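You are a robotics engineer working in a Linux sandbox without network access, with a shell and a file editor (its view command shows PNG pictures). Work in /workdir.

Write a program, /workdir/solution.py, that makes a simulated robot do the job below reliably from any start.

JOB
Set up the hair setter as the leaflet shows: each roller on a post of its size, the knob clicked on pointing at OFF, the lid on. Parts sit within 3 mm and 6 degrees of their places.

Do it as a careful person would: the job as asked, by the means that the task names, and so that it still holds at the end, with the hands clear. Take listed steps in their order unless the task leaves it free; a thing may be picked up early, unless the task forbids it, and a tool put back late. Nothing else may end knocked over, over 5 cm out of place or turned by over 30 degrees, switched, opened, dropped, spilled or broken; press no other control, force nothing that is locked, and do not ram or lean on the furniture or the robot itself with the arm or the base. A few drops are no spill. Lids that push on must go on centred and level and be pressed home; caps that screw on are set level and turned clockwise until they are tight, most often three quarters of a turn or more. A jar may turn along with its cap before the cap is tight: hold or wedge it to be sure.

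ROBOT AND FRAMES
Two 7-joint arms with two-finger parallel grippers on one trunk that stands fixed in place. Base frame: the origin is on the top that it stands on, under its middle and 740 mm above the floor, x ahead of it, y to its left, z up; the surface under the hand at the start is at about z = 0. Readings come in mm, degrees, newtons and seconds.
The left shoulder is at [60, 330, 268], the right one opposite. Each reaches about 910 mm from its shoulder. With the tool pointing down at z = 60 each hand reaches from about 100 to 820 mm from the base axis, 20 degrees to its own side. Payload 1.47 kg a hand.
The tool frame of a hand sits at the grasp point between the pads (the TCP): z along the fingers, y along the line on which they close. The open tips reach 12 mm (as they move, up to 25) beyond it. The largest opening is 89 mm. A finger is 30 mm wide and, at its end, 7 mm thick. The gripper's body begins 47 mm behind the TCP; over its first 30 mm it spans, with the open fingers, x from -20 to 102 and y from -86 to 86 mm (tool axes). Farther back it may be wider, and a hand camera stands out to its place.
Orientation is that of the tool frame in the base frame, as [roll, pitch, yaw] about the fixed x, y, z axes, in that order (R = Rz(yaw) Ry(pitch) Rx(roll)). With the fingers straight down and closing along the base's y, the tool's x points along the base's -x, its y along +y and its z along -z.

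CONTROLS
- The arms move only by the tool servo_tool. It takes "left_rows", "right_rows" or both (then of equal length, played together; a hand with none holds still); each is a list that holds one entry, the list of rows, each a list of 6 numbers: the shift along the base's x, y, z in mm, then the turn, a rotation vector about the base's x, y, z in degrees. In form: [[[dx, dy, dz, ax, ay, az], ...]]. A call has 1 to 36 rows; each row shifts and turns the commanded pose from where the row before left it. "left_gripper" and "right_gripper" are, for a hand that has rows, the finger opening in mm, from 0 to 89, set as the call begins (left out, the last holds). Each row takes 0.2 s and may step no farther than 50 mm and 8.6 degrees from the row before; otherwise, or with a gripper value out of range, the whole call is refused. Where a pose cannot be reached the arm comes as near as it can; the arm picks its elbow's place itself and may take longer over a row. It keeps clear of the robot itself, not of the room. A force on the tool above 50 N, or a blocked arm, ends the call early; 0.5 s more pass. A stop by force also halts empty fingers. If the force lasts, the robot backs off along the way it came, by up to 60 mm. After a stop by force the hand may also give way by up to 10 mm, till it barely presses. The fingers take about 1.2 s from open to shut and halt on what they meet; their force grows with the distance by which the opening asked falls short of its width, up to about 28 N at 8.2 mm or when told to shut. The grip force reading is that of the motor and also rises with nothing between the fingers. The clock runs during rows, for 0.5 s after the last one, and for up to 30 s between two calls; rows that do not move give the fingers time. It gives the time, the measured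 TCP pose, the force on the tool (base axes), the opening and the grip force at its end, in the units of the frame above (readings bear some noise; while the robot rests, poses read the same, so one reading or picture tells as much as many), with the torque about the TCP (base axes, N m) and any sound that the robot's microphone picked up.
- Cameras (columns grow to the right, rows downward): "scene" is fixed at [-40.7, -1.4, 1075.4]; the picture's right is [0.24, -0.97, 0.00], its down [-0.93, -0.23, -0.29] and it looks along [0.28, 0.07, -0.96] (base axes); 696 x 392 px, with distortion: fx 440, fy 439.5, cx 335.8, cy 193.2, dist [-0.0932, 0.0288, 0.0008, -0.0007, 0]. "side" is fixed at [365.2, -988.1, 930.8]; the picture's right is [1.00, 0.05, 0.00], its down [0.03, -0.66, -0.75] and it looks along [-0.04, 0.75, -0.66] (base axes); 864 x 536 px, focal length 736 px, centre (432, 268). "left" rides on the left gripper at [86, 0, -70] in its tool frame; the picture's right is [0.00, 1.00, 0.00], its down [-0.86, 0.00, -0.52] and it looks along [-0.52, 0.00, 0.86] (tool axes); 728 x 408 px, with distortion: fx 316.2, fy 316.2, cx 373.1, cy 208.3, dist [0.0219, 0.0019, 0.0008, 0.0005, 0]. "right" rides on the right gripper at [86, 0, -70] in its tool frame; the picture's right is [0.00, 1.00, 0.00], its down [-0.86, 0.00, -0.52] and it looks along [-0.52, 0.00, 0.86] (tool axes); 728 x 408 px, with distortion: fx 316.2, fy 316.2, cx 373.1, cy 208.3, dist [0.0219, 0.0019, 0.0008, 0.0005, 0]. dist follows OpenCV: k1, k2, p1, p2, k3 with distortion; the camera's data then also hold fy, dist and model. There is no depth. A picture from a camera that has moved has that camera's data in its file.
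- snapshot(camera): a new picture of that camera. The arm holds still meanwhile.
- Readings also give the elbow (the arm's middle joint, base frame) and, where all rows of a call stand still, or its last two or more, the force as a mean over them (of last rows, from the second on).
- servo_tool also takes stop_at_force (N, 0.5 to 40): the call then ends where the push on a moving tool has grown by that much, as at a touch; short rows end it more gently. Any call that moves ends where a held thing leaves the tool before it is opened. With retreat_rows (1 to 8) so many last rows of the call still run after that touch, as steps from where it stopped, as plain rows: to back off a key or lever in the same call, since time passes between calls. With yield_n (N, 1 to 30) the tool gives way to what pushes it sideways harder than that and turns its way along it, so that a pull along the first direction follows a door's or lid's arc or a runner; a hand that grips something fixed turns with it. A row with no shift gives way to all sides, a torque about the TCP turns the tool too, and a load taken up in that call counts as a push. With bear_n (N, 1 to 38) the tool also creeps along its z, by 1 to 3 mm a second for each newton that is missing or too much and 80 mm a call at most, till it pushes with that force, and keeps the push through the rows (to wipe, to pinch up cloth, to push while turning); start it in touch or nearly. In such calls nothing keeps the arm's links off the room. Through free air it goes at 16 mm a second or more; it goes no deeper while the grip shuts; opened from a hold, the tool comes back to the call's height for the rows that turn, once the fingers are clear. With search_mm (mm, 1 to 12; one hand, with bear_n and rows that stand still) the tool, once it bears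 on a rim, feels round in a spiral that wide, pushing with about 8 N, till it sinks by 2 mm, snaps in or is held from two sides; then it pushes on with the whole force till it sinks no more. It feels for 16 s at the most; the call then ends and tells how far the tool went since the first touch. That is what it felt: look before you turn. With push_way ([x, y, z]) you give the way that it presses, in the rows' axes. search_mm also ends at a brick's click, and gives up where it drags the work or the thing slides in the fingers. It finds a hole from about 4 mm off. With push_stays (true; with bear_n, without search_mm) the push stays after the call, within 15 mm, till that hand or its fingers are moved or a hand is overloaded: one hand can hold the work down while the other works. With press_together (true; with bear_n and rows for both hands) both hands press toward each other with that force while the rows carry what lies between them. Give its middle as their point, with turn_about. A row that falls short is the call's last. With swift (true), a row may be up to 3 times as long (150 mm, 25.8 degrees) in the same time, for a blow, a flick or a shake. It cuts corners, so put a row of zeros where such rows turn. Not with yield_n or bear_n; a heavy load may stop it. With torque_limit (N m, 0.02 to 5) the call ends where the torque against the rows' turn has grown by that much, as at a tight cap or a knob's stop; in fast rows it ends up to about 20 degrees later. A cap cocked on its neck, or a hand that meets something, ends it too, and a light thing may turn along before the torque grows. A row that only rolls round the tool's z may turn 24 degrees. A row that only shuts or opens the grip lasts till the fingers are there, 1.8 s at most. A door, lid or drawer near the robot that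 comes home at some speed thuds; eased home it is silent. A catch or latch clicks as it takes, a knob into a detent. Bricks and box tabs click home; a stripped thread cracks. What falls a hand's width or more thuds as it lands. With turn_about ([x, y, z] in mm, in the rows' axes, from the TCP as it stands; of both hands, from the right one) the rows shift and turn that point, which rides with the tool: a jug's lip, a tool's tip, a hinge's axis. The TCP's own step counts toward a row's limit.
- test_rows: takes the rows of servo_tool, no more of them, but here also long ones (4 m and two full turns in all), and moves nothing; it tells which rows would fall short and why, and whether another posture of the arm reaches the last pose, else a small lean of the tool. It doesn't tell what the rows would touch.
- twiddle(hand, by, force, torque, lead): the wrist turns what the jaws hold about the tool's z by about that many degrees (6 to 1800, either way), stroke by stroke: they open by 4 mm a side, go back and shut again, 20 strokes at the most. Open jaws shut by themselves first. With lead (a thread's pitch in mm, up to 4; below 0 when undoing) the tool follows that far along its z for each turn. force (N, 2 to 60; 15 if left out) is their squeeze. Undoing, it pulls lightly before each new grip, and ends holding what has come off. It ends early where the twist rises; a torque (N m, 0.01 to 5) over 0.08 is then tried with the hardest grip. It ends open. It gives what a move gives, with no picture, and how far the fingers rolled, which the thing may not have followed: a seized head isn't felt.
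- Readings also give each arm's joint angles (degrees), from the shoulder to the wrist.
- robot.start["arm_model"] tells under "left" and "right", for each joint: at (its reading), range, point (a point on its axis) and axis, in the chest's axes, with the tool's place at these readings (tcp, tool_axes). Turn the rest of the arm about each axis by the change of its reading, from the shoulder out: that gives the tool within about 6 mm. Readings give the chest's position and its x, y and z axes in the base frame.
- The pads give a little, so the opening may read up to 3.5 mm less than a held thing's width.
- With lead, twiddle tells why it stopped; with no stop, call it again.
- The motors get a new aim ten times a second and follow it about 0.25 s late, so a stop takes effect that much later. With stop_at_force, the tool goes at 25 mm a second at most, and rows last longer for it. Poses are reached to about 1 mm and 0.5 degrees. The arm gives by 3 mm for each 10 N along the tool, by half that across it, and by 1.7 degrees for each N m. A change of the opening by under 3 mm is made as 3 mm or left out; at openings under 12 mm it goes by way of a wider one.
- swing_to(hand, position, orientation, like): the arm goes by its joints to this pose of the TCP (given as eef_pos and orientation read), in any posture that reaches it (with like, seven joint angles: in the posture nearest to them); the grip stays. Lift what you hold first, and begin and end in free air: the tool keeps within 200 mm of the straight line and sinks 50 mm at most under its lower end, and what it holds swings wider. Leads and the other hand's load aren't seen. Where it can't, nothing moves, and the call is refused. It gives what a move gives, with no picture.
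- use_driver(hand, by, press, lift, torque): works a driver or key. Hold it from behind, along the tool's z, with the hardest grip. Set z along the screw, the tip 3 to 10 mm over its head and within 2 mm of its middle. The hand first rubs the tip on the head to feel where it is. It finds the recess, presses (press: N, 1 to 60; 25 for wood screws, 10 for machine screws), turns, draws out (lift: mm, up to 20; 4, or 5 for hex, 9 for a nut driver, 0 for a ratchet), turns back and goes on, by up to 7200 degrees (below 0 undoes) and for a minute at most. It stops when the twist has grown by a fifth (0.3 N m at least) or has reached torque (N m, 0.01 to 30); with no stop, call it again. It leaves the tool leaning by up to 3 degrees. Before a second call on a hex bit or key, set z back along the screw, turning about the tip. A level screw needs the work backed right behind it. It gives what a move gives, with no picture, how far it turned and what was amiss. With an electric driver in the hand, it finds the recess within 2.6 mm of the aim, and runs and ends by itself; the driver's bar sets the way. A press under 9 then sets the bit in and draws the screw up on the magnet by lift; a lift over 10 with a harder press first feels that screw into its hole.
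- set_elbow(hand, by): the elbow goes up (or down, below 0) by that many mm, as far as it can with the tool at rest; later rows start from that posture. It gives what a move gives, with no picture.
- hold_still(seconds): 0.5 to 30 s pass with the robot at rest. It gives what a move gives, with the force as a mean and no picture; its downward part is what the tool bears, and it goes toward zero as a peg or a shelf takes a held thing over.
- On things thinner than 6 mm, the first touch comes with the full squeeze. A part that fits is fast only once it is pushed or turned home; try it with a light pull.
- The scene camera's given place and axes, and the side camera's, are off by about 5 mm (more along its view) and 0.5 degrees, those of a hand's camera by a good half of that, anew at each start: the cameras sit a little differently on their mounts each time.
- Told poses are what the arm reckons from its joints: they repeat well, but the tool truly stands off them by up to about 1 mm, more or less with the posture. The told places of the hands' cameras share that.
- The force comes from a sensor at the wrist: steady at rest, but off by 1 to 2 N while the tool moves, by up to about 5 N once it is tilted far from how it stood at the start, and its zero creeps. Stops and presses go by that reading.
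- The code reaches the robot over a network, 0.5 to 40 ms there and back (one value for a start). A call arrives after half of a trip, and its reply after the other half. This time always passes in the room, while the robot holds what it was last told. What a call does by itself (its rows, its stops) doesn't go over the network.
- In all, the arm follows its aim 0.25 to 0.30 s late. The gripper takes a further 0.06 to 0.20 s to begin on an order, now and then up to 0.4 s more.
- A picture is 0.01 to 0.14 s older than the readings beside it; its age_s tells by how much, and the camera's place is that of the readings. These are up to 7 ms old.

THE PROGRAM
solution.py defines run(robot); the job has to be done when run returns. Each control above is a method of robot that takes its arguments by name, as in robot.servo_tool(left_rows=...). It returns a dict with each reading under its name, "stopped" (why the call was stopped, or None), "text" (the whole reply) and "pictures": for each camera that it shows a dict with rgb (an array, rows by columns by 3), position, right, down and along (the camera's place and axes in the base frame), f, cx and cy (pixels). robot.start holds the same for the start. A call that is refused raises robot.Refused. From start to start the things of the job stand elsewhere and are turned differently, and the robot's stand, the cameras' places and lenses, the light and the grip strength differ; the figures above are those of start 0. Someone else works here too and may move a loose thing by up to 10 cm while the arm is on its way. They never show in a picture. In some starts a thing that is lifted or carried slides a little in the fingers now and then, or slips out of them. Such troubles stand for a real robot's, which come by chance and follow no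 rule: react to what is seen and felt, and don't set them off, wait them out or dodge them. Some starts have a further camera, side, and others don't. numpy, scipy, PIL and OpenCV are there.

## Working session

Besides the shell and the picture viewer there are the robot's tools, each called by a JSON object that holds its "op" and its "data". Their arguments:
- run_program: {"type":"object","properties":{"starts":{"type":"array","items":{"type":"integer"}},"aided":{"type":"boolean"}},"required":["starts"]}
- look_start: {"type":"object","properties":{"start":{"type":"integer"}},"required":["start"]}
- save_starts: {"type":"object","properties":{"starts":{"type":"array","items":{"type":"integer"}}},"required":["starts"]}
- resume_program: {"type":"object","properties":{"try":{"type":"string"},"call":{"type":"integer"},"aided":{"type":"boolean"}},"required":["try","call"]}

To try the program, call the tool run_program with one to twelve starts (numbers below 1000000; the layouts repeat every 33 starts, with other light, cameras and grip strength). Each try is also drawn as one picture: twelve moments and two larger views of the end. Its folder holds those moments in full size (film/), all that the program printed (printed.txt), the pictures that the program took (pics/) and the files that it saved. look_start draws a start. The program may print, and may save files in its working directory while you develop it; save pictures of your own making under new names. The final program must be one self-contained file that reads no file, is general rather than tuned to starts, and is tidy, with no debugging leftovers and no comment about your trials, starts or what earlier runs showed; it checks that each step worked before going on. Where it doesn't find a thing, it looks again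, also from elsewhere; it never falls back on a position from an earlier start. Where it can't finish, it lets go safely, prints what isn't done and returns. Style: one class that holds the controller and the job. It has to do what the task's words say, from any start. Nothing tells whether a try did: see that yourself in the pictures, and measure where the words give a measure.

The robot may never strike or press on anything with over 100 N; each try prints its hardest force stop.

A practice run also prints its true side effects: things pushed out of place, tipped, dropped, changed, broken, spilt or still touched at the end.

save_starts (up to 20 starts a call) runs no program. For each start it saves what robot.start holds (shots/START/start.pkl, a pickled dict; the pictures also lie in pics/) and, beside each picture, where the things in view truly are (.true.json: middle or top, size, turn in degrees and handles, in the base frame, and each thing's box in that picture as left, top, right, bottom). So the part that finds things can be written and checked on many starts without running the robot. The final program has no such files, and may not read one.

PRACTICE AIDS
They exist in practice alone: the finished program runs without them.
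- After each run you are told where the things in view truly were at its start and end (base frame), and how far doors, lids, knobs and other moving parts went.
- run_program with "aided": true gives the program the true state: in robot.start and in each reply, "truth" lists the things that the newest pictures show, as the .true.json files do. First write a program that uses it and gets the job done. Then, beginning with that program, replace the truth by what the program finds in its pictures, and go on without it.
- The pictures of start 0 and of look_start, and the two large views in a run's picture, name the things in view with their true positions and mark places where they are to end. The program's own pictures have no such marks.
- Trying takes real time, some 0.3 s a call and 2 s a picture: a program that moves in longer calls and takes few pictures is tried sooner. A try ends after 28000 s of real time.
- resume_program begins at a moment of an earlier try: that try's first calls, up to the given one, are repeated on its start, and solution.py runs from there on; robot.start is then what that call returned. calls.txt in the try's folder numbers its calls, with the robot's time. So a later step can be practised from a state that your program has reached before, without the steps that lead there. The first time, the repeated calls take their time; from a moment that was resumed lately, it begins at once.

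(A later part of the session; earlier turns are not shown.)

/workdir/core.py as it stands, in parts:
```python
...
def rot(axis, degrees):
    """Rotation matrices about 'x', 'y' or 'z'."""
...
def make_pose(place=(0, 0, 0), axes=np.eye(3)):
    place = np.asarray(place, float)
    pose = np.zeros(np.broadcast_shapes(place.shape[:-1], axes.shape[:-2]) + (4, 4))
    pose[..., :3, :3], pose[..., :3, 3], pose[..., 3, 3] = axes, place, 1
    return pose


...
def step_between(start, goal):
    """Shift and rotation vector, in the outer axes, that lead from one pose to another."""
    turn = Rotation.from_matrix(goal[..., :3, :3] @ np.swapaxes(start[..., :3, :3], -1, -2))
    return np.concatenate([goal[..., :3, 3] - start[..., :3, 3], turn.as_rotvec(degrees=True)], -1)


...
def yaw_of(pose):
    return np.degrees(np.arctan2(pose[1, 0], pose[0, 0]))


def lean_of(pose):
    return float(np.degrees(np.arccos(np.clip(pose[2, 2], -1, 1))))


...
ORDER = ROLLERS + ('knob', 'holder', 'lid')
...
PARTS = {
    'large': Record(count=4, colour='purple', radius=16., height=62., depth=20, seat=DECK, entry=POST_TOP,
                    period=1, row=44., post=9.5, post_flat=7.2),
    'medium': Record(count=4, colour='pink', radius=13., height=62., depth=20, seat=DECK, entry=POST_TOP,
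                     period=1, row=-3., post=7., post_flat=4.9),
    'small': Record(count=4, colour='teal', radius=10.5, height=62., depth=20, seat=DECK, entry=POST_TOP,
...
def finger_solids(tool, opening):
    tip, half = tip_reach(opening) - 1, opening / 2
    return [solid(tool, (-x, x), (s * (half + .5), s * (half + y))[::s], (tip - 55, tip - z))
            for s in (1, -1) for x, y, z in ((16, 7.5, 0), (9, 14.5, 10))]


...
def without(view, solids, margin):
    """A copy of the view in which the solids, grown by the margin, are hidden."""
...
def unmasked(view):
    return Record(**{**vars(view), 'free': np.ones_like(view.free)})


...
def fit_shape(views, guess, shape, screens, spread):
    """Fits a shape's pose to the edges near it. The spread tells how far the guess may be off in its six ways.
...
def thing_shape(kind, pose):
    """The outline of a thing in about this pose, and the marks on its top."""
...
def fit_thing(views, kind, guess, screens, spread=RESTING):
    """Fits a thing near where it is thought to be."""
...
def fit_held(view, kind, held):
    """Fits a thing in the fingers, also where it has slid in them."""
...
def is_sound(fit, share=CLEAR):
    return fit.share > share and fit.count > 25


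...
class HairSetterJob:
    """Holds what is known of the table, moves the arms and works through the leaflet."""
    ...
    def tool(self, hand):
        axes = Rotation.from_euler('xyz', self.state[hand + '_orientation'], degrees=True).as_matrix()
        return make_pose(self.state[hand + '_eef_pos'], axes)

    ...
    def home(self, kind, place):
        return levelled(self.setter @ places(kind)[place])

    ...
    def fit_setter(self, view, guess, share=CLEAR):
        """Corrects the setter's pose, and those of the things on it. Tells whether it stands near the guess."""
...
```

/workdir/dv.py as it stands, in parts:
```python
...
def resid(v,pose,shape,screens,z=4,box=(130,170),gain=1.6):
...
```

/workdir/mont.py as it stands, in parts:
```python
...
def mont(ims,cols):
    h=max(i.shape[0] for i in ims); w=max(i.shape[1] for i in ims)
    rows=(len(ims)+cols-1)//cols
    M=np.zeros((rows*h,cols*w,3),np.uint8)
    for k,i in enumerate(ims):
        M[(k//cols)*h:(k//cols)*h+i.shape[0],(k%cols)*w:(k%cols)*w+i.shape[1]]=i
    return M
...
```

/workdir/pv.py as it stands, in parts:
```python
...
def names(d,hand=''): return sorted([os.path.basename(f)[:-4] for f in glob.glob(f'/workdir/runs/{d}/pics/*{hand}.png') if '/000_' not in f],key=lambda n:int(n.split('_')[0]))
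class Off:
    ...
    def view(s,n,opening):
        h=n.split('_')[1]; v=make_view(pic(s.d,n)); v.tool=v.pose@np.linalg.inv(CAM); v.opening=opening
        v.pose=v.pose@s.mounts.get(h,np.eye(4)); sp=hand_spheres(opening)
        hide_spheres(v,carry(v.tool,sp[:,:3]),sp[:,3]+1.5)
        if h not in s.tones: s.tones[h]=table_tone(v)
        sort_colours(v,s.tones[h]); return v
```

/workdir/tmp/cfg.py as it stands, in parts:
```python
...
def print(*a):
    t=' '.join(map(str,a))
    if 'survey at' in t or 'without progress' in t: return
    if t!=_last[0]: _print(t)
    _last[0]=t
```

```bash
cd /workdir; cat pv.py; cat tmp/g12.py; cat dv.py; cat rec.py dbg_tail.py; ls runs/027_start987664; cat runs/027_start987664/printed.txt
```

```text
from dv import *
import json,glob,os
def pic(d,n):
    p=json.load(open(f'/workdir/runs/{d}/pics/{n}.json')); p['rgb']=cv2.imread(f'/workdir/runs/{d}/pics/{n}.png')[:,:,::-1].copy(); return p
def names(d,hand=''): return sorted([os.path.basename(f)[:-4] for f in glob.glob(f'/workdir/runs/{d}/pics/*{hand}.png') if '/000_' not in f],key=lambda n:int(n.split('_')[0]))
class Off:
    def __init__(s,d):
        s.d=d; s.mounts={}; s.tones={}
        for h in HANDS:
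            ns=names(d,h)[:2]
            vs=[s.view(n,o) for n,o in zip(ns,(88.8,16))]
            HairSetterJob.calibrate(s,h,vs)
    def view(s,n,opening):
        h=n.split('_')[1]; v=make_view(pic(s.d,n)); v.tool=v.pose@np.linalg.inv(CAM); v.opening=opening
        v.pose=v.pose@s.mounts.get(h,np.eye(4)); sp=hand_spheres(opening)
        hide_spheres(v,carry(v.tool,sp[:,:3]),sp[:,3]+1.5)
        if h not in s.tones: s.tones[h]=table_tone(v)
        sort_colours(v,s.tones[h]); return v
import sys; sys.path.insert(0,'/workdir')
from pv import *
import re
last=[]
old=core.is_sound
def spy(fit,*a): last.append(fit); return old(fit,*a)
core.is_sound=spy
def job(x,y,a):
    j=HairSetterJob.__new__(HairSetterJob); j.clicked=True
    j.setter=make_pose([x,y,0],rot('z',a))@make_pose([-36,0,0])
    j.things=[Record(kind=k,pose=j.home(k,p),place=p) for k in ORDER[:5] for p in range(PARTS[k].count)]
    return j
def show(d,b,ns,op):
    o=Off(d); j=job(*b); T=j.setter; s=d[4:]
    for n in ns:
        j.fit_setter(o.view(n,op),T); f=last[-1]; s+=f' | {f.share:.2f} {f.doubt[:2].max():.2f} {step_between(T,f.pose)[:2].round(1)}'
    print(s)
show('023_start201',(288,63,-87),['389_left','395_right','405_left'],16)
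show('023_start226',(355,-111,-6),['385_left','390_right'],16)
show('024_start271',(328,-167,-62),['373_left','388_left'],16)
for n,b in {264:(342,-48,-91),266:(336,-215,-85),269:(359,243,-166),272:(301,-109,5),274:(343,-287,-106),275:(336,-122,-92),277:(355,-101,84),279:(245,2,79),281:(313,-25,-1),282:(308,-101,-96),283:(312,-262,-68)}.items():
    d=f'024_start{n}'; show(d,b,names(d)[-3:],30)
from core import *
import core,pickle
from mont import mont
np.set_printoptions(precision=2,suppress=True,linewidth=200)
def tpose(t):
    R=rot('z',t['yaw']); c=np.array(t['centre'],float); c[2]=t['foot_top_z'][0]
    P=make_pose(c,R)
    return P@make_pose([-36,0,0]) if 'base' in t['name'] else P
KIND={'large roller':'large','medium roller':'medium','small roller':'small','clip holder':'holder','setter lid':'lid','heat knob':'knob'}
def overlay(v,items,z=2,box=None,gain=1.4):
    im=cv2.resize(np.clip(v.rgb[:,:,::-1]*gain,0,255).astype(np.uint8),None,fx=z,fy=z,interpolation=cv2.INTER_CUBIC); al=[]
    for pose,shape,screens in items:
        e=shape(v,carry(np.linalg.inv(pose),[v.pose[:3,3]])[0]); P=carry(pose,e[:,:3]); ok=in_sight(v,P,screens); uv=project(v,P)
        ok&=sample(v.free,uv)>.99
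        for p in uv[ok]: cv2.circle(im,tuple(((p+.5)*z*16-8).astype(int)),14,(0,0,255),-1,cv2.LINE_AA,4); al.append(p)
    if box is not None and al:
        c=((np.min(al,0)+np.max(al,0))/2*z).astype(int); x=int(np.clip(c[0]-box[0]//2,0,im.shape[1]-box[0])); y=int(np.clip(c[1]-box[1]//2,0,im.shape[0]-box[1])); im=im[y:y+box[1],x:x+box[0]]
    return im
CAM=make_pose([86,0,-70],Rotation.from_matrix(np.array([[0,1,0],[-0.8572,0,-0.515],[-0.515,0,0.8572]]).T).as_matrix())
from logs import log
class Replay:
    """rebuilds the views of a logged run"""
    def __init__(s,L): s.start=L[0][2]
    def snapshot(s,camera): return s.pic
def replay(d,keep=None):
    L=log(d); r=Replay(L); j=HairSetterJob(r); out=[]; tr=L[0][2].get('truth')
    for i,(n,a,v,_) in enumerate(L):
        tr=v.get('truth',tr)
        if n=='snapshot' and keep is not None and i not in keep and len(out)>=4: continue
        if n=='snapshot': r.pic=v; w=j.look(a['camera']); w.i=i; w.camera=a['camera']; w.truth=tr; w.state=j.state; out.append(w)
        elif 'left_eef_pos' in v: j.state=v
    return L,out,j
def resid(v,pose,shape,screens,z=4,box=(130,170),gain=1.6):
    e=shape(v,carry(np.linalg.inv(pose),[v.pose[:3,3]])[0]); P=carry(pose,e[:,:3]); ok=in_sight(v,P,screens)&(sample(v.free,project(v,P))>.99); e=e[ok]; uv=project(v,P[ok])
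    c=((uv.min(0)+uv.max(0))/2-np.array(box)/2).astype(int).clip(0,[728-box[0],408-box[1]])
    im=cv2.resize(np.clip(v.rgb[c[1]:c[1]+box[1],c[0]:c[0]+box[0],::-1]*gain,0,255).astype(np.uint8),None,fx=z,fy=z,interpolation=cv2.INTER_CUBIC)
    d,_=edge_responses(unmasked(v),pose,lambda *a:e,[],3)
    for p,r in zip(uv,d):
        o=(r.argmax()-6)/2; col=(255,255,255) if r.max()<.15 else (0,255,0) if abs(o)<1 else (0,0,255) if o>0 else (255,100,0)
        cv2.circle(im,tuple(((p-c+.5)*z*16-8).astype(int)),24,col,-1,cv2.LINE_AA,4)
    return im
def rawlog(d): return pickle.load(open(f'/workdir/runs/{d}/log.pkl','rb'))
def at(L,idx,load=None):
    """job as it was at the last note before idx[0], and the views at the given log indices"""
    r=Replay(L); j=HairSetterJob(r); out=[]; tr=L[0][2].get('truth')
    first=next(a['job'] for n,a,v,_ in L if n=='note' and a['tag']=='step')
    for i,(n,a,v,_) in enumerate(L[:max(idx)+1]):
        tr=v.get('truth',tr)
        if n=='note' and 'job' in a and (i<=min(idx) or load=='follow'):
            vars(j).update(pickle.loads(pickle.dumps(a['job']))); j.mounts=j.mounts or first['mounts']; j.tones=first['tones']
        if 'left_eef_pos' in v: j.state=v
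        if i in idx:
            h=a['camera']; p=dict(v['pictures'][h]); p['rgb']=cv2.imdecode(p['rgb'],1); r.pic={'pictures':{h:p}}
            w=j.look(h); w.i=i; w.camera=h; w.truth=tr; w.state=j.state; out.append(w)
    return j,out
def snaps(L,a=0,b=10**9): return [i for i,e in enumerate(L) if e[0]=='snapshot' and a<=i<b]
def job_at(d,idx):
    L=rawlog(d); j=HairSetterJob(Replay(L))
    for i,(n,a,v,_) in enumerate(L[:idx+1]):
        if n=='note' and 'job' in a: vars(j).update(a['job'])
        if 'left_eef_pos' in v: j.state=v
    return j
_mv=core.make_view
def make_view(p):
    v=_mv(p); v.rgb=p['rgb']; return v
core.make_view=make_view


import pickle as _pk, time as _tm
class Rec:
    def __init__(s,r):
        s._r=r; s.Refused=r.Refused; s.start=r.start; s.log=[('start',{},s._slim(r.start),0)]; s.t0=_tm.time(); s.truth=r.start.get('truth')
    def _slim(s,v):
        v=dict(v); v['pictures']={k:{a:(cv2.imencode('.png',b)[1] if a=='rgb' else b) for a,b in p.items()} for k,p in v.get('pictures',{}).items() if k!='side'}
        return v
    def __getattr__(s,n):
        def f(**kw):
            try: v=getattr(s._r,n)(**kw)
            except s.Refused as e:
                s.log.append((n,kw,{'refused':str(e)},_tm.time()-s.t0)); raise
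            s.truth=v.get('truth',s.truth)
            s.log.append((n,kw,s._slim(v),_tm.time()-s.t0)); return v
        return f
    def note(s,tag,**kw): s.log.append(('note',dict(kw,tag=tag),{},_tm.time()-s.t0))
    def save(s): _pk.dump(s.log,open('log.pkl','wb'))
import sys as _sys, copy as _cp, traceback as _tb
class Dbg(HairSetterJob):
    extra=()
    def step(s):
        s.robot.note('step',job=_cp.deepcopy({k:v for k,v in vars(s).items() if k not in('robot','state')}))
        n=sum(t.place is not None for t in s.things)
        if n in s.extra and not s.load: s.extra=[e for e in s.extra if e!=n]; raise RuntimeError('forced')
        r=super().step()
        if not r: print('  step without progress',len(s.robot.log),s.steps_left()[:1])
        return r
    def survey(s):
        if s.setter is not None: print('  survey at',len(s.robot.log),s.state['t'])
        s.robot.note('survey',job=_cp.deepcopy({k:v for k,v in vars(s).items() if k not in('robot','state')}))
        super().survey()
def _wrap(robot):
    global is_sound
    old=is_sound
    def is_sound(fit,*a):
        f=_sys._getframe(1); loc=f.f_locals
        kind=getattr(loc.get('other') or loc.get('thing'),'kind',None)
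        if not getattr(fit,'noted',0): robot.note('fit',where=f.f_code.co_name,kind=kind,main=loc.get('other') is loc.get('thing'),**vars(fit))
        fit.noted=1
        return old(fit,*a)
def run(robot):
    robot=Rec(robot); _wrap(robot); j=Dbg(robot)
    try: j.work()
    except Exception: print(_tb.format_exc()[-900:])
    print('t',j.state['t'],'real',round(_tm.time()-robot.t0)); robot.save()
calls.txt
film
film.png
pics
printed.txt
solution.py
```

```bash
cd /workdir; cat mont.py; cat > tmp/h1.py <<'E'
import sys; sys.path.insert(0,'/workdir')
from pv import *
d='027_start987664'
ns=names(d)[-5:]; print(ns)
ims=[cv2.imread(f'runs/{d}/pics/{n}.png') for n in ns]
ims.append(np.zeros_like(ims[0]))
cv2.imwrite('tmp/h1.png',np.vstack([np.hstack(ims[i:i+2]) for i in (0,2,4)]))
E
python tmp/h1.py; ls runs/027_start987664/film
```

```text
import pickle,sys,cv2,numpy as np
def mont(ims,cols):
    h=max(i.shape[0] for i in ims); w=max(i.shape[1] for i in ims)
    rows=(len(ims)+cols-1)//cols
    M=np.zeros((rows*h,cols*w,3),np.uint8)
    for k,i in enumerate(ims):
        M[(k//cols)*h:(k//cols)*h+i.shape[0],(k%cols)*w:(k%cols)*w+i.shape[1]]=i
    return M
if __name__=='__main__':
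    cam=sys.argv[1]; out=sys.argv[2]; cols=int(sys.argv[3])
    ims=[]
    for n in sys.argv[4:]:
        s=pickle.load(open(f'shots/{n}/start.pkl','rb'))
        if cam not in s['pictures']: print(n,'no',cam); continue
        im=s['pictures'][cam]['rgb'][:,:,::-1].copy()
        cv2.putText(im,n,(5,20),0,0.7,(0,255,255),2)
        ims.append(im)
    cv2.imwrite(out,mont(ims,cols))
['353_right', '356_right', '362_right', '365_right', '370_right']
00_0s.png
01_33s.png
02_57s.png
03_75s.png
04_101s.png
05_130s.png
06_167s.png
07_211s.png
08_264s.png
09_311s.png
10_386s.png
11_455s.png
```

View /workdir/tmp/h1.png

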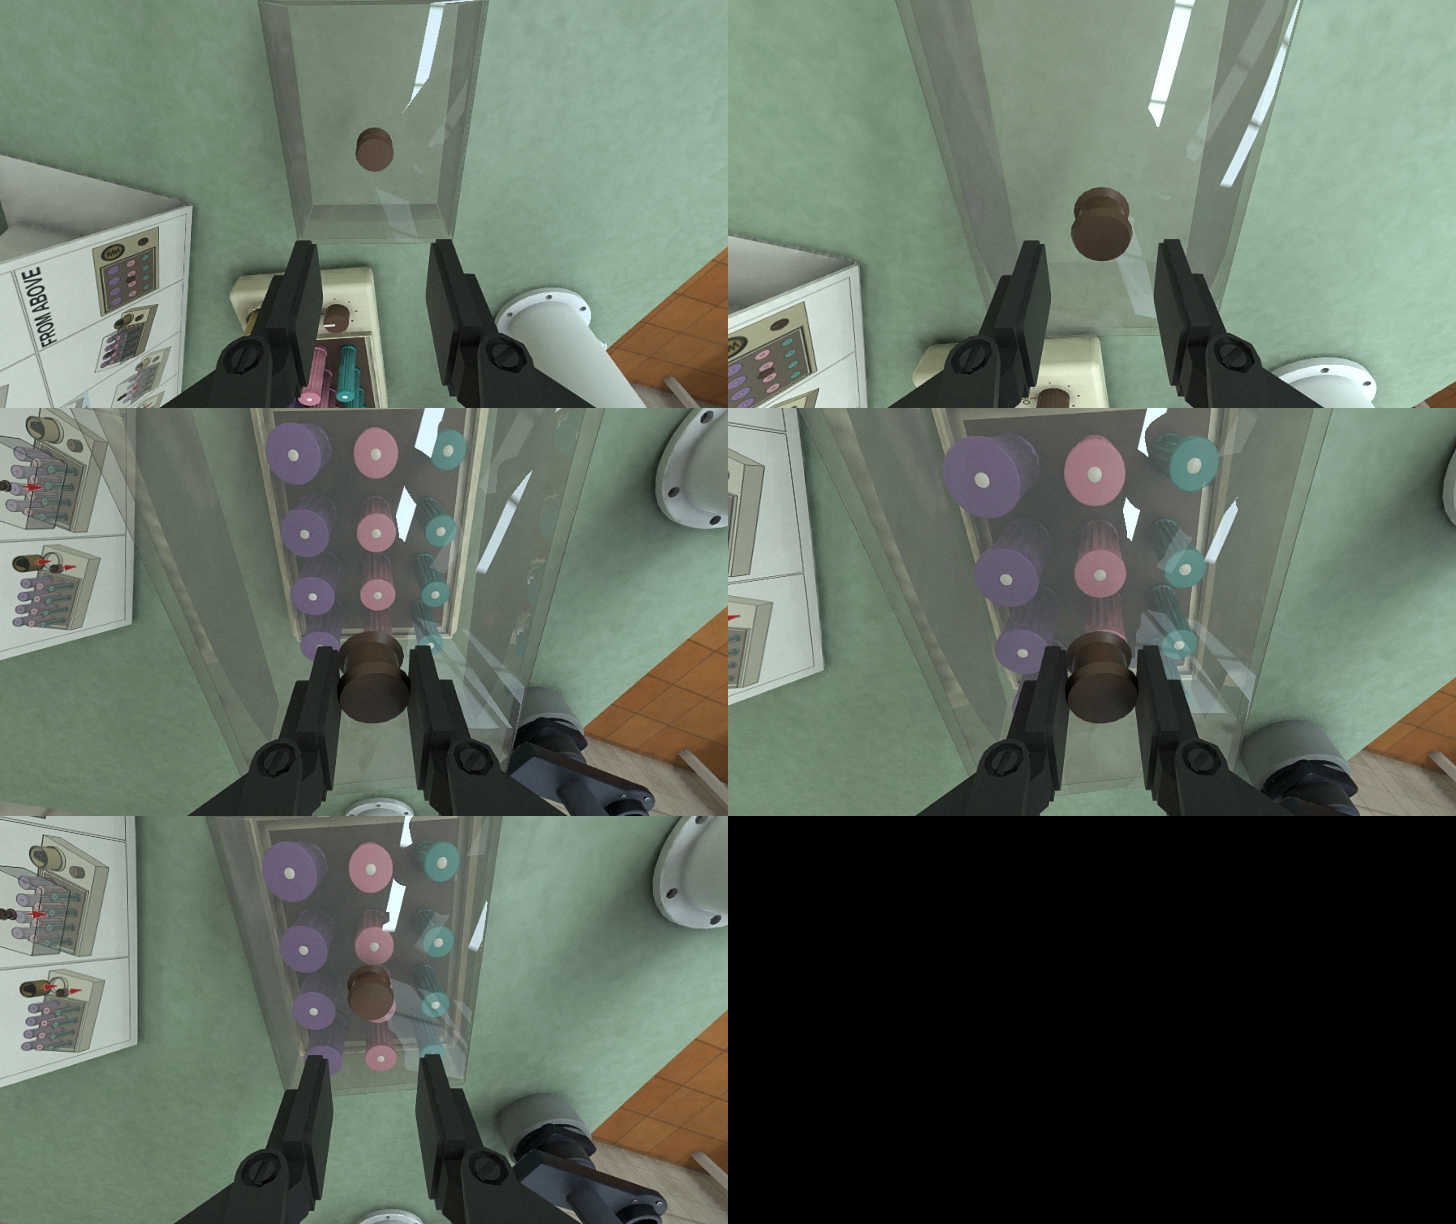

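View /workdir/runs/027_start987664/film.png

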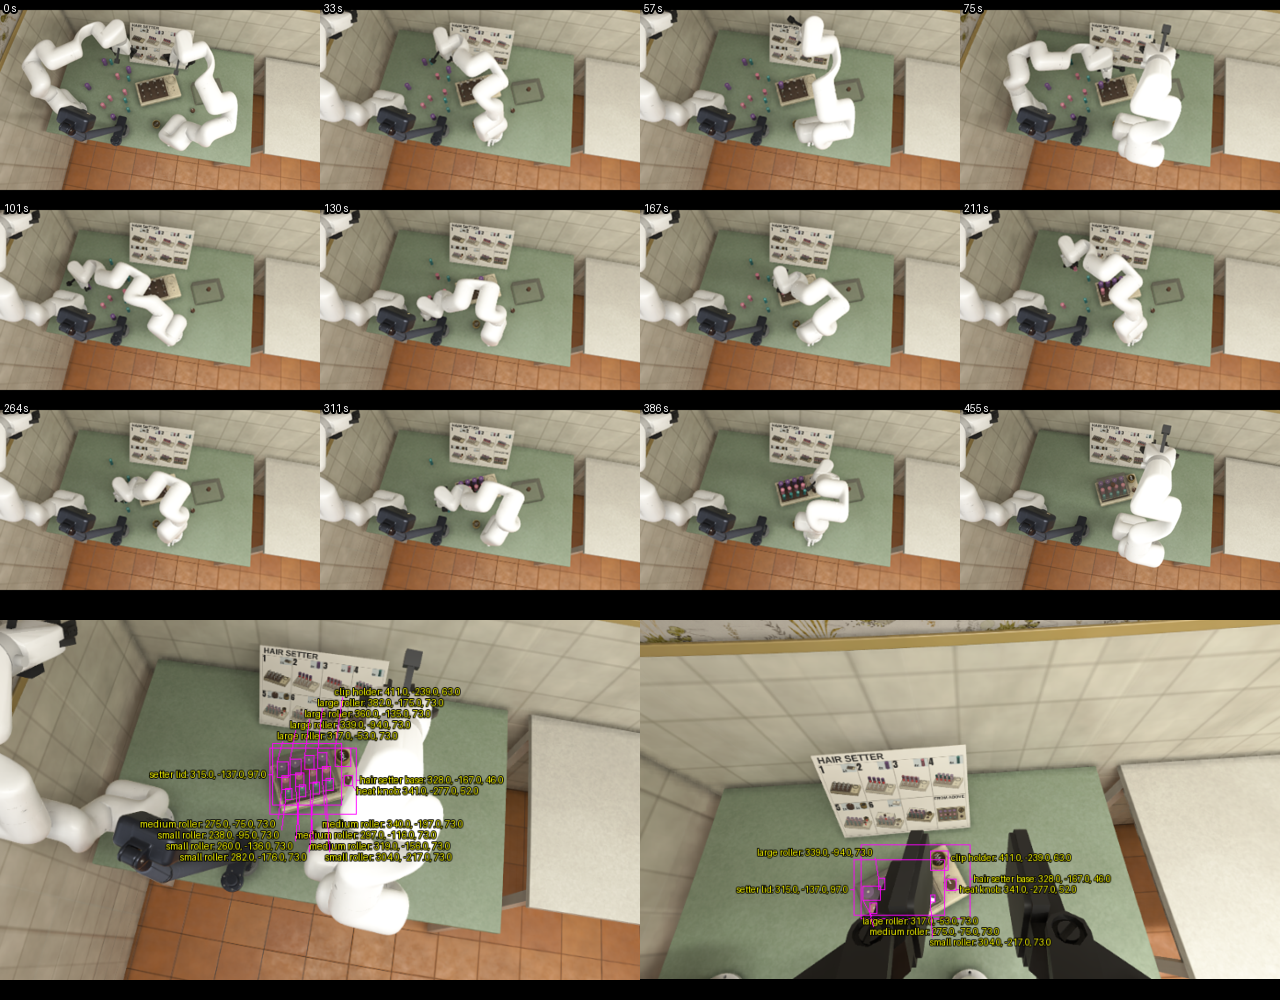

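```bash
cd /workdir; cat runs/027_start987664/pics/365_right.json; cat > tmp/h2.py <<'E'
import sys; sys.path.insert(0,'/workdir')
from pv import *
last=[]
old=core.is_sound
def spy(fit,*a): last.append(fit); return old(fit,*a)
core.is_sound=spy
def job(x,y,a):
    j=HairSetterJob.__new__(HairSetterJob); j.clicked=True; j.attempts=1
    j.setter=make_pose([x,y,0],rot('z',a))@make_pose([-36,0,0])
    j.things=[Record(kind=k,pose=j.home(k,p),place=p) for k in ORDER[:5] for p in range(PARTS[k].count)]
    return j
if __name__=='__main__':
    d='027_start987664'; o=Off(d); j=job(328,-167,-62); T=j.setter
    print(o.mounts['right'], step_between(np.eye(4),o.mounts['right']))
    for n,op in zip(names(d)[-7:],(50,56,60,60,27,27,33)):
        v=o.view(n,op); print(n,v.tool[:3,3],yaw_of(v.tool),lean_of(v.tool))
        ok=j.fit_setter(v,T); f=last[-1]; print('  setter',ok,f'{f.share:.2f}',f.count,f.doubt,step_between(T,f.pose))
E
OMP_NUM_THREADS=1 python tmp/h2.py; grep -n "TIGHT_PLAY\|PEEP_OPENING\|WIDE" src/*.py | head; cat src/e_plan.py
```

```text
{"position": [348.1, -214.9, 249.6], "right": [-0.9027, -0.43, 0.0143], "down": [-0.3607, 0.7743, 0.5199], "along": [-0.2346, 0.4641, -0.8541], "f": 316.2, "cx": 373.1, "cy": 208.3, "fy": 316.2, "dist": [0.0219, 0.0019, 0.0008, 0.0005, 0], "model": "radial", "age_s": 0.05}[[ 1.   -0.01 -0.    0.36]
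 [ 0.01  1.    0.    1.68]
 [ 0.   -0.    1.    1.35]
 [ 0.    0.    0.    1.  ]] [ 0.36  1.68  1.35 -0.14 -0.12  0.56]
344_right [ 413.83 -241.64  116.98] -46.405357466069276 150.57667040979376
  setter True 0.83 313 [0.15 0.13 0.11 0.06 0.08 0.06] [-1.76  0.94  1.47  0.22  0.29  0.07]
348_right [ 414.31 -242.7   201.09] -46.739042617989924 150.7811602037941
  setter True 0.96 475 [0.15 0.17 0.12 0.07 0.09 0.06] [-1.94  1.35  1.73  0.19  0.38  0.13]
353_right [ 387.2  -496.63  239.87] -66.45103233730482 179.77423950386432
  setter True 0.87 226 [0.41 0.74 0.62 0.23 0.21 0.11] [-1.03  2.95  0.78  0.05 -0.1  -0.02]
356_right [ 386.01 -497.08  137.94] -66.46538485259646 179.6934799184147
  setter False 0.81 60 [0.93 1.12 0.77 0.24 0.28 0.33] [-1.42  3.21  0.18 -0.05  0.04  0.08]
362_right [ 310.15 -133.76  240.24] -62.46764744336665 179.48712962841606
  setter True 0.86 355 [0.12 0.17 0.2  0.1  0.09 0.06] [-1.94  1.59  0.44  0.1   0.27  0.1 ]
365_right [ 310.04 -137.32  180.1 ] -64.53184487047507 179.11768443401854
  setter True 0.76 269 [0.11 0.15 0.15 0.09 0.08 0.06] [-1.68  1.3   0.49  0.11  0.28  0.14]
370_right [ 311.9  -135.63  239.8 ] -64.53556313198683 179.17598518296043
  setter True 0.86 377 [0.12 0.14 0.2  0.1  0.09 0.06] [-1.7   1.67  0.4   0.11  0.25  0.11]
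src/e_plan.py:6:WIDE_PLAY, TIGHT_PLAY = 14, 6   # by how much the fingers open wider than a thing
src/e_plan.py:7:PEEP_OPENING = 36               # lets the camera see the knob between the fingers
src/e_plan.py:195:    options = [(space.toll + grips.toll + 3 * (WIDE_PLAY - play), space, grips, grips.width + play)
src/e_plan.py:196:               for grips, space, play in product(grip_sets, spaces, (WIDE_PLAY, TIGHT_PLAY))]
src/e_plan.py:205:            puts = visits(space, thing.kind, target, grips.poses, grips.width + TIGHT_PLAY)
src/e_plan.py:222:                    for way, turn in zip(visits(space, load.kind, target, grips, load.width + TIGHT_PLAY), turns)
src/e_plan.py:233:                        for space in spaces for way in visits(space, 'knob', pose, touches, PEEP_OPENING) if way)
src/f_job.py:458:        self.set_fingers(load.hand, load.width + TIGHT_PLAY)
src/f_job.py:477:            if not self.adopt(way_out(goal(), plan.way.path[TOP, 2, 3], False), self.load.width + TIGHT_PLAY):
src/f_job.py:511:                if not self.adopt(plan.way.path, load.width + TIGHT_PLAY):
# ---------------------------------------------------------------- planning

YAWS = np.arange(0, 360, 15)
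TILTS = (0, 15, -15, 30, -30, 45, -45, 60, -60)
PAD = 8.                        # from a finger's tip to the middle of its pad
WIDE_PLAY, TIGHT_PLAY = 14, 6   # by how much the fingers open wider than a thing
PEEP_OPENING = 36               # lets the camera see the knob between the fingers
CARRY_HEIGHT = 138.             # of a carried thing's underside
PARKED = np.array([0., -40, 0, 65, 0, 100, 0])
HAND_BODY = hand_spheres(0)[-15:]

# A path is eight tool poses that lead up from a goal; these of them are stations. A way is a path with the hand that
# is to follow it and the arm's posture at its top. A space is what one arm has to keep clear of, and the ways that it
# shuns because they have just failed.
GOAL, NEAR, CORNER, TOP = 0, 3, 4, 7


def body_spheres(hand, links):
    """Middles and radii of the spheres round an arm and its gripper's body."""
    middles = np.concatenate([arm_spheres(hand, links), carry(links[..., 7, :, :], HAND_BODY[:, :3])], -2)
    return middles, np.r_[ARM_SPHERES[:, 4], HAND_BODY[:, 3]]


def sphere_gaps(tools, spheres, solids):
    """How far spheres that ride on the tool keep from the solids."""
    return (distance(carry(tools, spheres[:, :3]), solids) - spheres[:, 3]).min(-1)


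def arm_gaps(space, links):
    """How far the arm keeps from the robot itself, and from all else."""
    middles, radii = body_spheres(space.hand, links)
    link = np.r_[ARM_LINK, np.full(len(HAND_BODY), 7)]

    def some(first, last):
        chosen = (link >= first) & (link <= last)
        return middles[..., chosen, :], radii[chosen]

    def gap(solids, first, last):
        at, size = some(first, last)
        return (distance(at, solids, 130) - size).min(-1)
    own = np.min([gap(TRUNK, 2, 7), gap_between(*some(2, 7), *space.other_arm),
                  gap_between(*some(4, 7), *some(0, 1)), gap_between(*some(7, 7), *some(2, 3))], 0)
    return own, gap(space.solids, 1, 5)


def all_round(grip, width, toll):
    """A set of grips: a tool pose in a thing's frame, turned about the thing's axis by each of the yaws."""
    return Record(poses=make_pose(axes=rot('z', YAWS)) @ grip, width=width, toll=toll)


def end_grips(thing):
    """Sets of grips on a thing's top end (on its other end, if that is up), ever more tilted from its axis.

    Tilted fingers may stay back from the axis: to clear the table under a lying thing, or what stands behind it."""
    part, lean = PARTS[thing.kind], lean_of(thing.pose)
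    variants = [(tilt, 0) for tilt in TILTS]
    if lean <= 50 and part.depth >= 20:
        variants += [(tilt, 7) for tilt in TILTS[1:7]]
    for tilt, back in variants:
        toll = abs(abs(tilt) - 50) if lean > 50 else abs(tilt) * (.6 + abs(tilt) / 75) + 3 * back
        pad = make_pose(UP * (part.height - part.depth + PAD), DOWN @ rot('y', tilt))
        corners = carry(pad, [[15, 0, PAD], [-15, 0, PAD]])
        if lean > 50:
            back = max(0, np.abs(corners[:, 0]).max() + 3 - part.radius)
        shift = [-np.sign(tilt) * back, 0, max(0, 4 - corners[:, 2].min())]
        grip = shifted(pad @ make_pose([0, 0, PAD - tip_reach(2 * part.radius)]), shift)
        yield all_round(flipped(thing.kind) @ grip if lean >= 115 else grip, 2 * part.radius, toll)


def side_grips(thing):
    """Sets of grips square to a lying thing's axis: across it, or else by its two ends."""
    part = PARTS[thing.kind]
    for turn, shift in product((0, 180, 90, 270), (0, -.5, .5, -1, 1)):
        width, step = (part.height, 9) if turn % 180 else (2 * part.radius, part.height / 3)
        tips = make_pose([min(part.radius - 3.5, 10), 0, part.height / 2], rot('y', 90) @ rot('z', turn))
        yield all_round(tips @ make_pose([shift * step, 0, -tip_reach(width)]), width, turn % 180 / 9 + 5 * abs(shift))


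def way_out(goals, height, slanted):
    """Tool poses that lead from goals up to a height, at first straight up or back along the fingers."""
    back = -goals[..., :3, 2] if slanted else UP
    corner = shifted(goals, 60 * back)
    rise = np.maximum(height - corner[..., 2, 3], 10)[..., None] * UP
    return np.stack([shifted(goals, far * back) for far in (0, 10, 20, 35, 60)]
                    + [shifted(corner, share * rise) for share in (.3, .6, 1)], -3)


def approaches(space, paths, spheres, outline):
    """For each path the best posture at its upper end and a cost, or None where arm, hand or load won't pass."""
    gaps = sphere_gaps(paths, spheres, space.solids + TRUNK)
    moved = outline + (paths[:, 1:] - paths[:, :1])[:, :, None, :3, 3]
    load_gaps = distance(moved, space.solids + TRUNK).min((1, 2))
    trunk_gaps = sphere_gaps(paths, spheres, TRUNK)
    gap_at_rest = np.clip(distance(outline, space.solids + TRUNK).min(), -5, 0)
    passable = (gaps.min(-1) > .5) & (gaps[:, TOP] > 20) & (load_gaps > gap_at_rest - .5) & (trunk_gaps[:, TOP] > 30)
    costs = (3 * np.maximum(9 - gaps.min(-1), 0) + np.maximum(10 - load_gaps, 0)
             + np.maximum(30 - trunk_gaps.min(-1), 0)
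             + 4 * np.maximum(35 - sphere_gaps(paths[:, GOAL], spheres[:-len(HAND_BODY)], COLUMNS), 0)
             + np.maximum(25 - sphere_gaps(paths, HAND_BODY, space.solids).min(-1), 0))
    found = [(k, *entry) for k in np.flatnonzero(passable) for entry in zip(*postures(space.hand, paths[k, GOAL]))]
    best = [None] * len(paths)
    if not found:
        return best
    index, joints, aside = map(np.array, zip(*found))
    stations = paths[index][:, [GOAL, NEAR, CORNER, TOP - 1, TOP]]
    trails, kept_up = follow(space.hand, joints, np.swapaxes(stations, 0, 1))
    own, other = arm_gaps(space, link_poses(space.hand, trails))
    passes = kept_up & (own.min(1) > 8) & (own[:, -1] > 25) & (other.min(1) > 18)
    strain = np.maximum(15 - np.minimum(trails - JOINT_LOW, JOINT_HIGH - trails).min((1, 2)), 0)
    total = (costs[index] + .2 * aside + strain + .7 * np.maximum(70 - trails[..., 3].min(1), 0)
             + .6 * np.maximum(45 - np.minimum(own, other).min(1), 0))
    for way in space.shunned:
        total += 12 * (length(carry(paths[index, GOAL] - way.path[GOAL], [-100 * UP])[:, 0]) < 20)
        total += 20 * (np.abs(trails[:, -1] - way.joints).max(1) < 20)
    for k in np.flatnonzero(passes):
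        if best[index[k]] is None or total[k] < best[index[k]].cost:
            best[index[k]] = Record(hand=space.hand, path=paths[index[k]], joints=trails[k, -1], cost=total[k])
    return best


def visits(space, kind, frame, local_grips, opening, may_slant=False):
    """The best approach for each grip on a thing that has, or is to get, the frame's pose."""
    outline = carry(frame, thing_outline(kind))
    spheres = hand_spheres(opening)
    height = max(200, CARRY_HEIGHT + local_grips[0, 2, 3])
    fitting = sphere_gaps(local_grips, spheres, thing_solids(Record(kind=kind, pose=np.eye(4)))) > -.5
    ways = [approaches(space, way_out(frame @ local_grips, height, slanted), spheres, outline)
            for slanted in {False, may_slant}]
    return [cheapest(pair) if fits else None for fits, *pair in zip(fitting, *ways)]


def cheapest(options):
    return min(filter(None, options), key=lambda option: option.cost, default=None)


def swing_time(start, goal):
    return np.abs(goal - start).max(-1) / 45


def swing_gaps(space, spheres, start, goal):
    """How far arm, hand and load keep from the robot itself and from all else, step by step along a swing."""
    links = link_poses(space.hand, np.linspace(start, goal, int(swing_time(start, goal) * 18) + 3))
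    own, other = arm_gaps(space, links)
    tools = links[:, 7]
    own = np.min([own, sphere_gaps(tools, spheres, TRUNK),
                  gap_between(carry(tools, spheres[:, :3]), spheres[:, 3], *space.other_arm)], 0)
    return np.c_[own, np.minimum(other, sphere_gaps(tools, spheres, space.solids))]


def swing_legs(hand, start, goal):
    """Splits a swing into legs on which the tool neither strays nor sinks much."""
    tcp = link_poses(hand, np.linspace(start, goal, 15))[:, 7, :3, 3]
    if length(tcp - np.linspace(tcp[0], tcp[-1], 15)).max() < 150 and tcp[:, 2].min() > tcp[::14, 2].min() - 30:
        return [goal]
    return swing_legs(hand, start, (start + goal) / 2) + swing_legs(hand, (start + goal) / 2, goal)


def route(space, spheres, goal, margins, variant):
    """Postures to swing through, one after the other, with these margins to the robot and to all else; or None.

    Only variant 0 may be the straight swing."""
    start = space.joints
    at_start, at_goal = np.minimum(swing_gaps(space, spheres, start, goal)[[0, -1]] - 2, margins)

    def is_free(one, other, wanted):
        return (swing_gaps(space, spheres, one, other) > wanted).all()

    def legs(*stops):
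        return [leg for pair in zip(stops, stops[1:]) for leg in swing_legs(space.hand, *pair)]
    if at_goal.min() < 10:
        return None
    if not variant and is_free(start, goal, np.minimum(at_start, at_goal)):
        return legs(start, goal)
    chance = np.random.default_rng(variant)
    vias = start + chance.uniform(-.1, 1.1, (3000, 7)) * (goal - start) + chance.normal(0, 20, (3000, 7))
    links, ends = link_poses(space.hand, vias), link_poses(space.hand, [start, goal])
    sound = (in_range(vias) & (links[:, 7, 2, 2] < ends[:, 7, 2, 2].max() + .15) & (links[:, 7, 2, 3] > 200)
             & (links[:, 3, 2, 3] > np.minimum(links[:, 7, 2, 3] + 20, 520)) & (vias[:, 5] > 20) & (vias[:, 3] > 45))
    vias = vias[sound]
    firsts, lasts = [], []
    for via in vias[np.argsort(length(vias - start) + length(goal - vias) - .3 * links[sound, 7, 2, 3])][::2]:
        reached, leads_on = is_free(start, via, at_start), is_free(via, goal, at_goal)
        if reached and leads_on:
            return legs(start, via, goal)
        firsts += [via] if reached else []
        lasts += [via] if leads_on else []
    for first, last in sorted(product(firsts, lasts), key=lambda pair: swing_time(*pair))[:100]:
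        if is_free(first, last, np.minimum(at_start, at_goal)):
            return legs(start, first, last, goal)
    return None


def plan_transfer(spaces, thing, grip_sets, targets, period):
    """The cheapest way to take the thing so that the same hand can put it at one of the targets, or None."""
    options = [(space.toll + grips.toll + 3 * (WIDE_PLAY - play), space, grips, grips.width + play)
               for grips, space, play in product(grip_sets, spaces, (WIDE_PLAY, TIGHT_PLAY))]
    best = Record(cost=np.inf)
    for toll, space, grips, opening in sorted(options, key=lambda option: option[0]):
        if toll + 15 > best.cost:
            break
        takes = visits(space, thing.kind, thing.pose, grips.poses, opening, grips.toll > 0)
        for target in targets:
            if toll + min([take.cost for take in takes if take], default=np.inf) + 12 >= best.cost:
                break
            puts = visits(space, thing.kind, target, grips.poses, grips.width + TIGHT_PLAY)
            for (i, take), (j, put) in product(enumerate(takes), enumerate(puts)):
                if take and put and (YAWS[i] - YAWS[j]) % period == 0:
                    cost = (toll + take.cost + put.cost + 2 * swing_time(space.joints, take.joints)
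                            + 3 * swing_time(take.joints, put.joints))
                    if cost < best.cost:
                        best = Record(cost=cost, thing=thing, target=target, way=take, width=grips.width,
                                      opening=opening)
    return best if best.cost < np.inf else None


def plan_put(space, load, targets, period):
    """The cheapest way to bring what a hand holds to one of the targets, or None."""
    turns = make_pose(axes=rot('z', YAWS[YAWS % period == 0]))
    grips = turns @ np.linalg.inv(load.held)
    return cheapest(Record(cost=way.cost + 3 * swing_time(space.joints, way.joints), way=way, index=index, turn=turn)
                    for index, target in enumerate(targets)
                    for way, turn in zip(visits(space, load.kind, target, grips, load.width + TIGHT_PLAY), turns)
                    if way)


def plan_press(spaces, pose):
    """The cheapest way to set the shut finger tips on the knob, or else their edge on its middle; or None."""
    part = PARTS['knob']
    for tilt in TILTS[:5]:
        touch = make_pose(UP * part.height, DOWN @ rot('y', tilt)) @ make_pose([14 * np.sign(tilt), 0, -tip_reach(0)])
        touches = make_pose(axes=rot('z', YAWS)) @ touch
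        plan = cheapest(Record(cost=space.toll + way.cost + 6 * swing_time(space.joints, way.joints), way=way)
                        for space in spaces for way in visits(space, 'knob', pose, touches, PEEP_OPENING) if way)
        if plan:
            return plan
    return None
```

```bash
cd /workdir; cat > tmp/h3.py <<'E'
from h2 import *
d='027_start987664'; o=Off(d); j=job(328,-167,-62); T=j.setter
ns=names(d)[-5:]
vs=[o.view(n,op) for n,op in zip(ns,(42,42,26.5,26.5,34))]
g=make_pose([*vs[1].tool[:2,3],0],rot('z',-66))
ims=[]
for v in vs[:2]:
    f=fit_thing([v],'lid',g,[]); g=f.pose; print('inspect',f.share,f.count,f.doubt,g[:3,3],yaw_of(g))
    ims.append(resid(v,g,thing_shape('lid',g),[],z=1,box=(728,408),gain=1.2))
# grasp
tool=vs[1].tool.copy(); tool[:2,3]=g[:2,3]; tool[2,3]-=35
held=np.linalg.inv(tool)@g; print(held[:3,3],yaw_of(held))
for v in vs[2:4]:
    sh,sc=thing_shape('lid',v.tool@held),finger_solids(v.tool,v.opening)
    w=without(unmasked(v),sc,2)
    f0=fit_shape([w],v.tool@held,sh,sc,(.4,.4,.4,.3,.3,2)); print(' first',f0.share,f0.count,f0.doubt,step_between(v.tool@held,f0.pose))
    f=fit_held(v,'lid',held); print('held',f.share,f.count,f.doubt,step_between(v.tool@held,f.pose))
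    ims.append(resid(w,f0.pose,sh,sc,z=1,box=(728,408),gain=1.2))
    ims.append(resid(w,f.pose,sh,sc,z=1,box=(728,408),gain=1.2))
    if is_sound(f): held=np.linalg.inv(v.tool)@f.pose
cv2.imwrite('tmp/h3.png',mont(ims,2))
E
cd tmp; OMP_NUM_THREADS=1 python -c "
import os,sys; sys.path.insert(0,'/workdir/tmp'); os.chdir('/workdir'); import h3"
```

```text
inspect 0.9934640522875817 152 [0.12 0.18 0.05 0.05 0.05 0.11] [ 385.8  -496.15   -0.  ] -66.43794191366518
inspect 0.9541984732824428 125 [0.1  0.15 0.05 0.05 0.05 0.11] [ 385.96 -496.73   -0.  ] -66.4419954721187
[  0.53   0.15 102.94] -0.02374570646647902
 first 0.3884297520661157 47 [0.18 0.26 0.2  0.17 0.2  0.17] [ 0.66 -0.56 -0.5   0.51  0.55  0.52]
held 0.712 89 [0.18 0.25 0.14 0.18 0.23 0.1 ] [ 0.76  3.61 -8.09  0.42 -0.91  2.51]
 first 0.8292682926829268 102 [0.14 0.19 0.11 0.14 0.17 0.09] [-0.24  0.16  0.06  0.13  0.12  0.14]
held 0.8292682926829268 102 [0.14 0.19 0.11 0.14 0.17 0.09] [-0.24  0.16  0.06  0.13  0.12  0.14]
```

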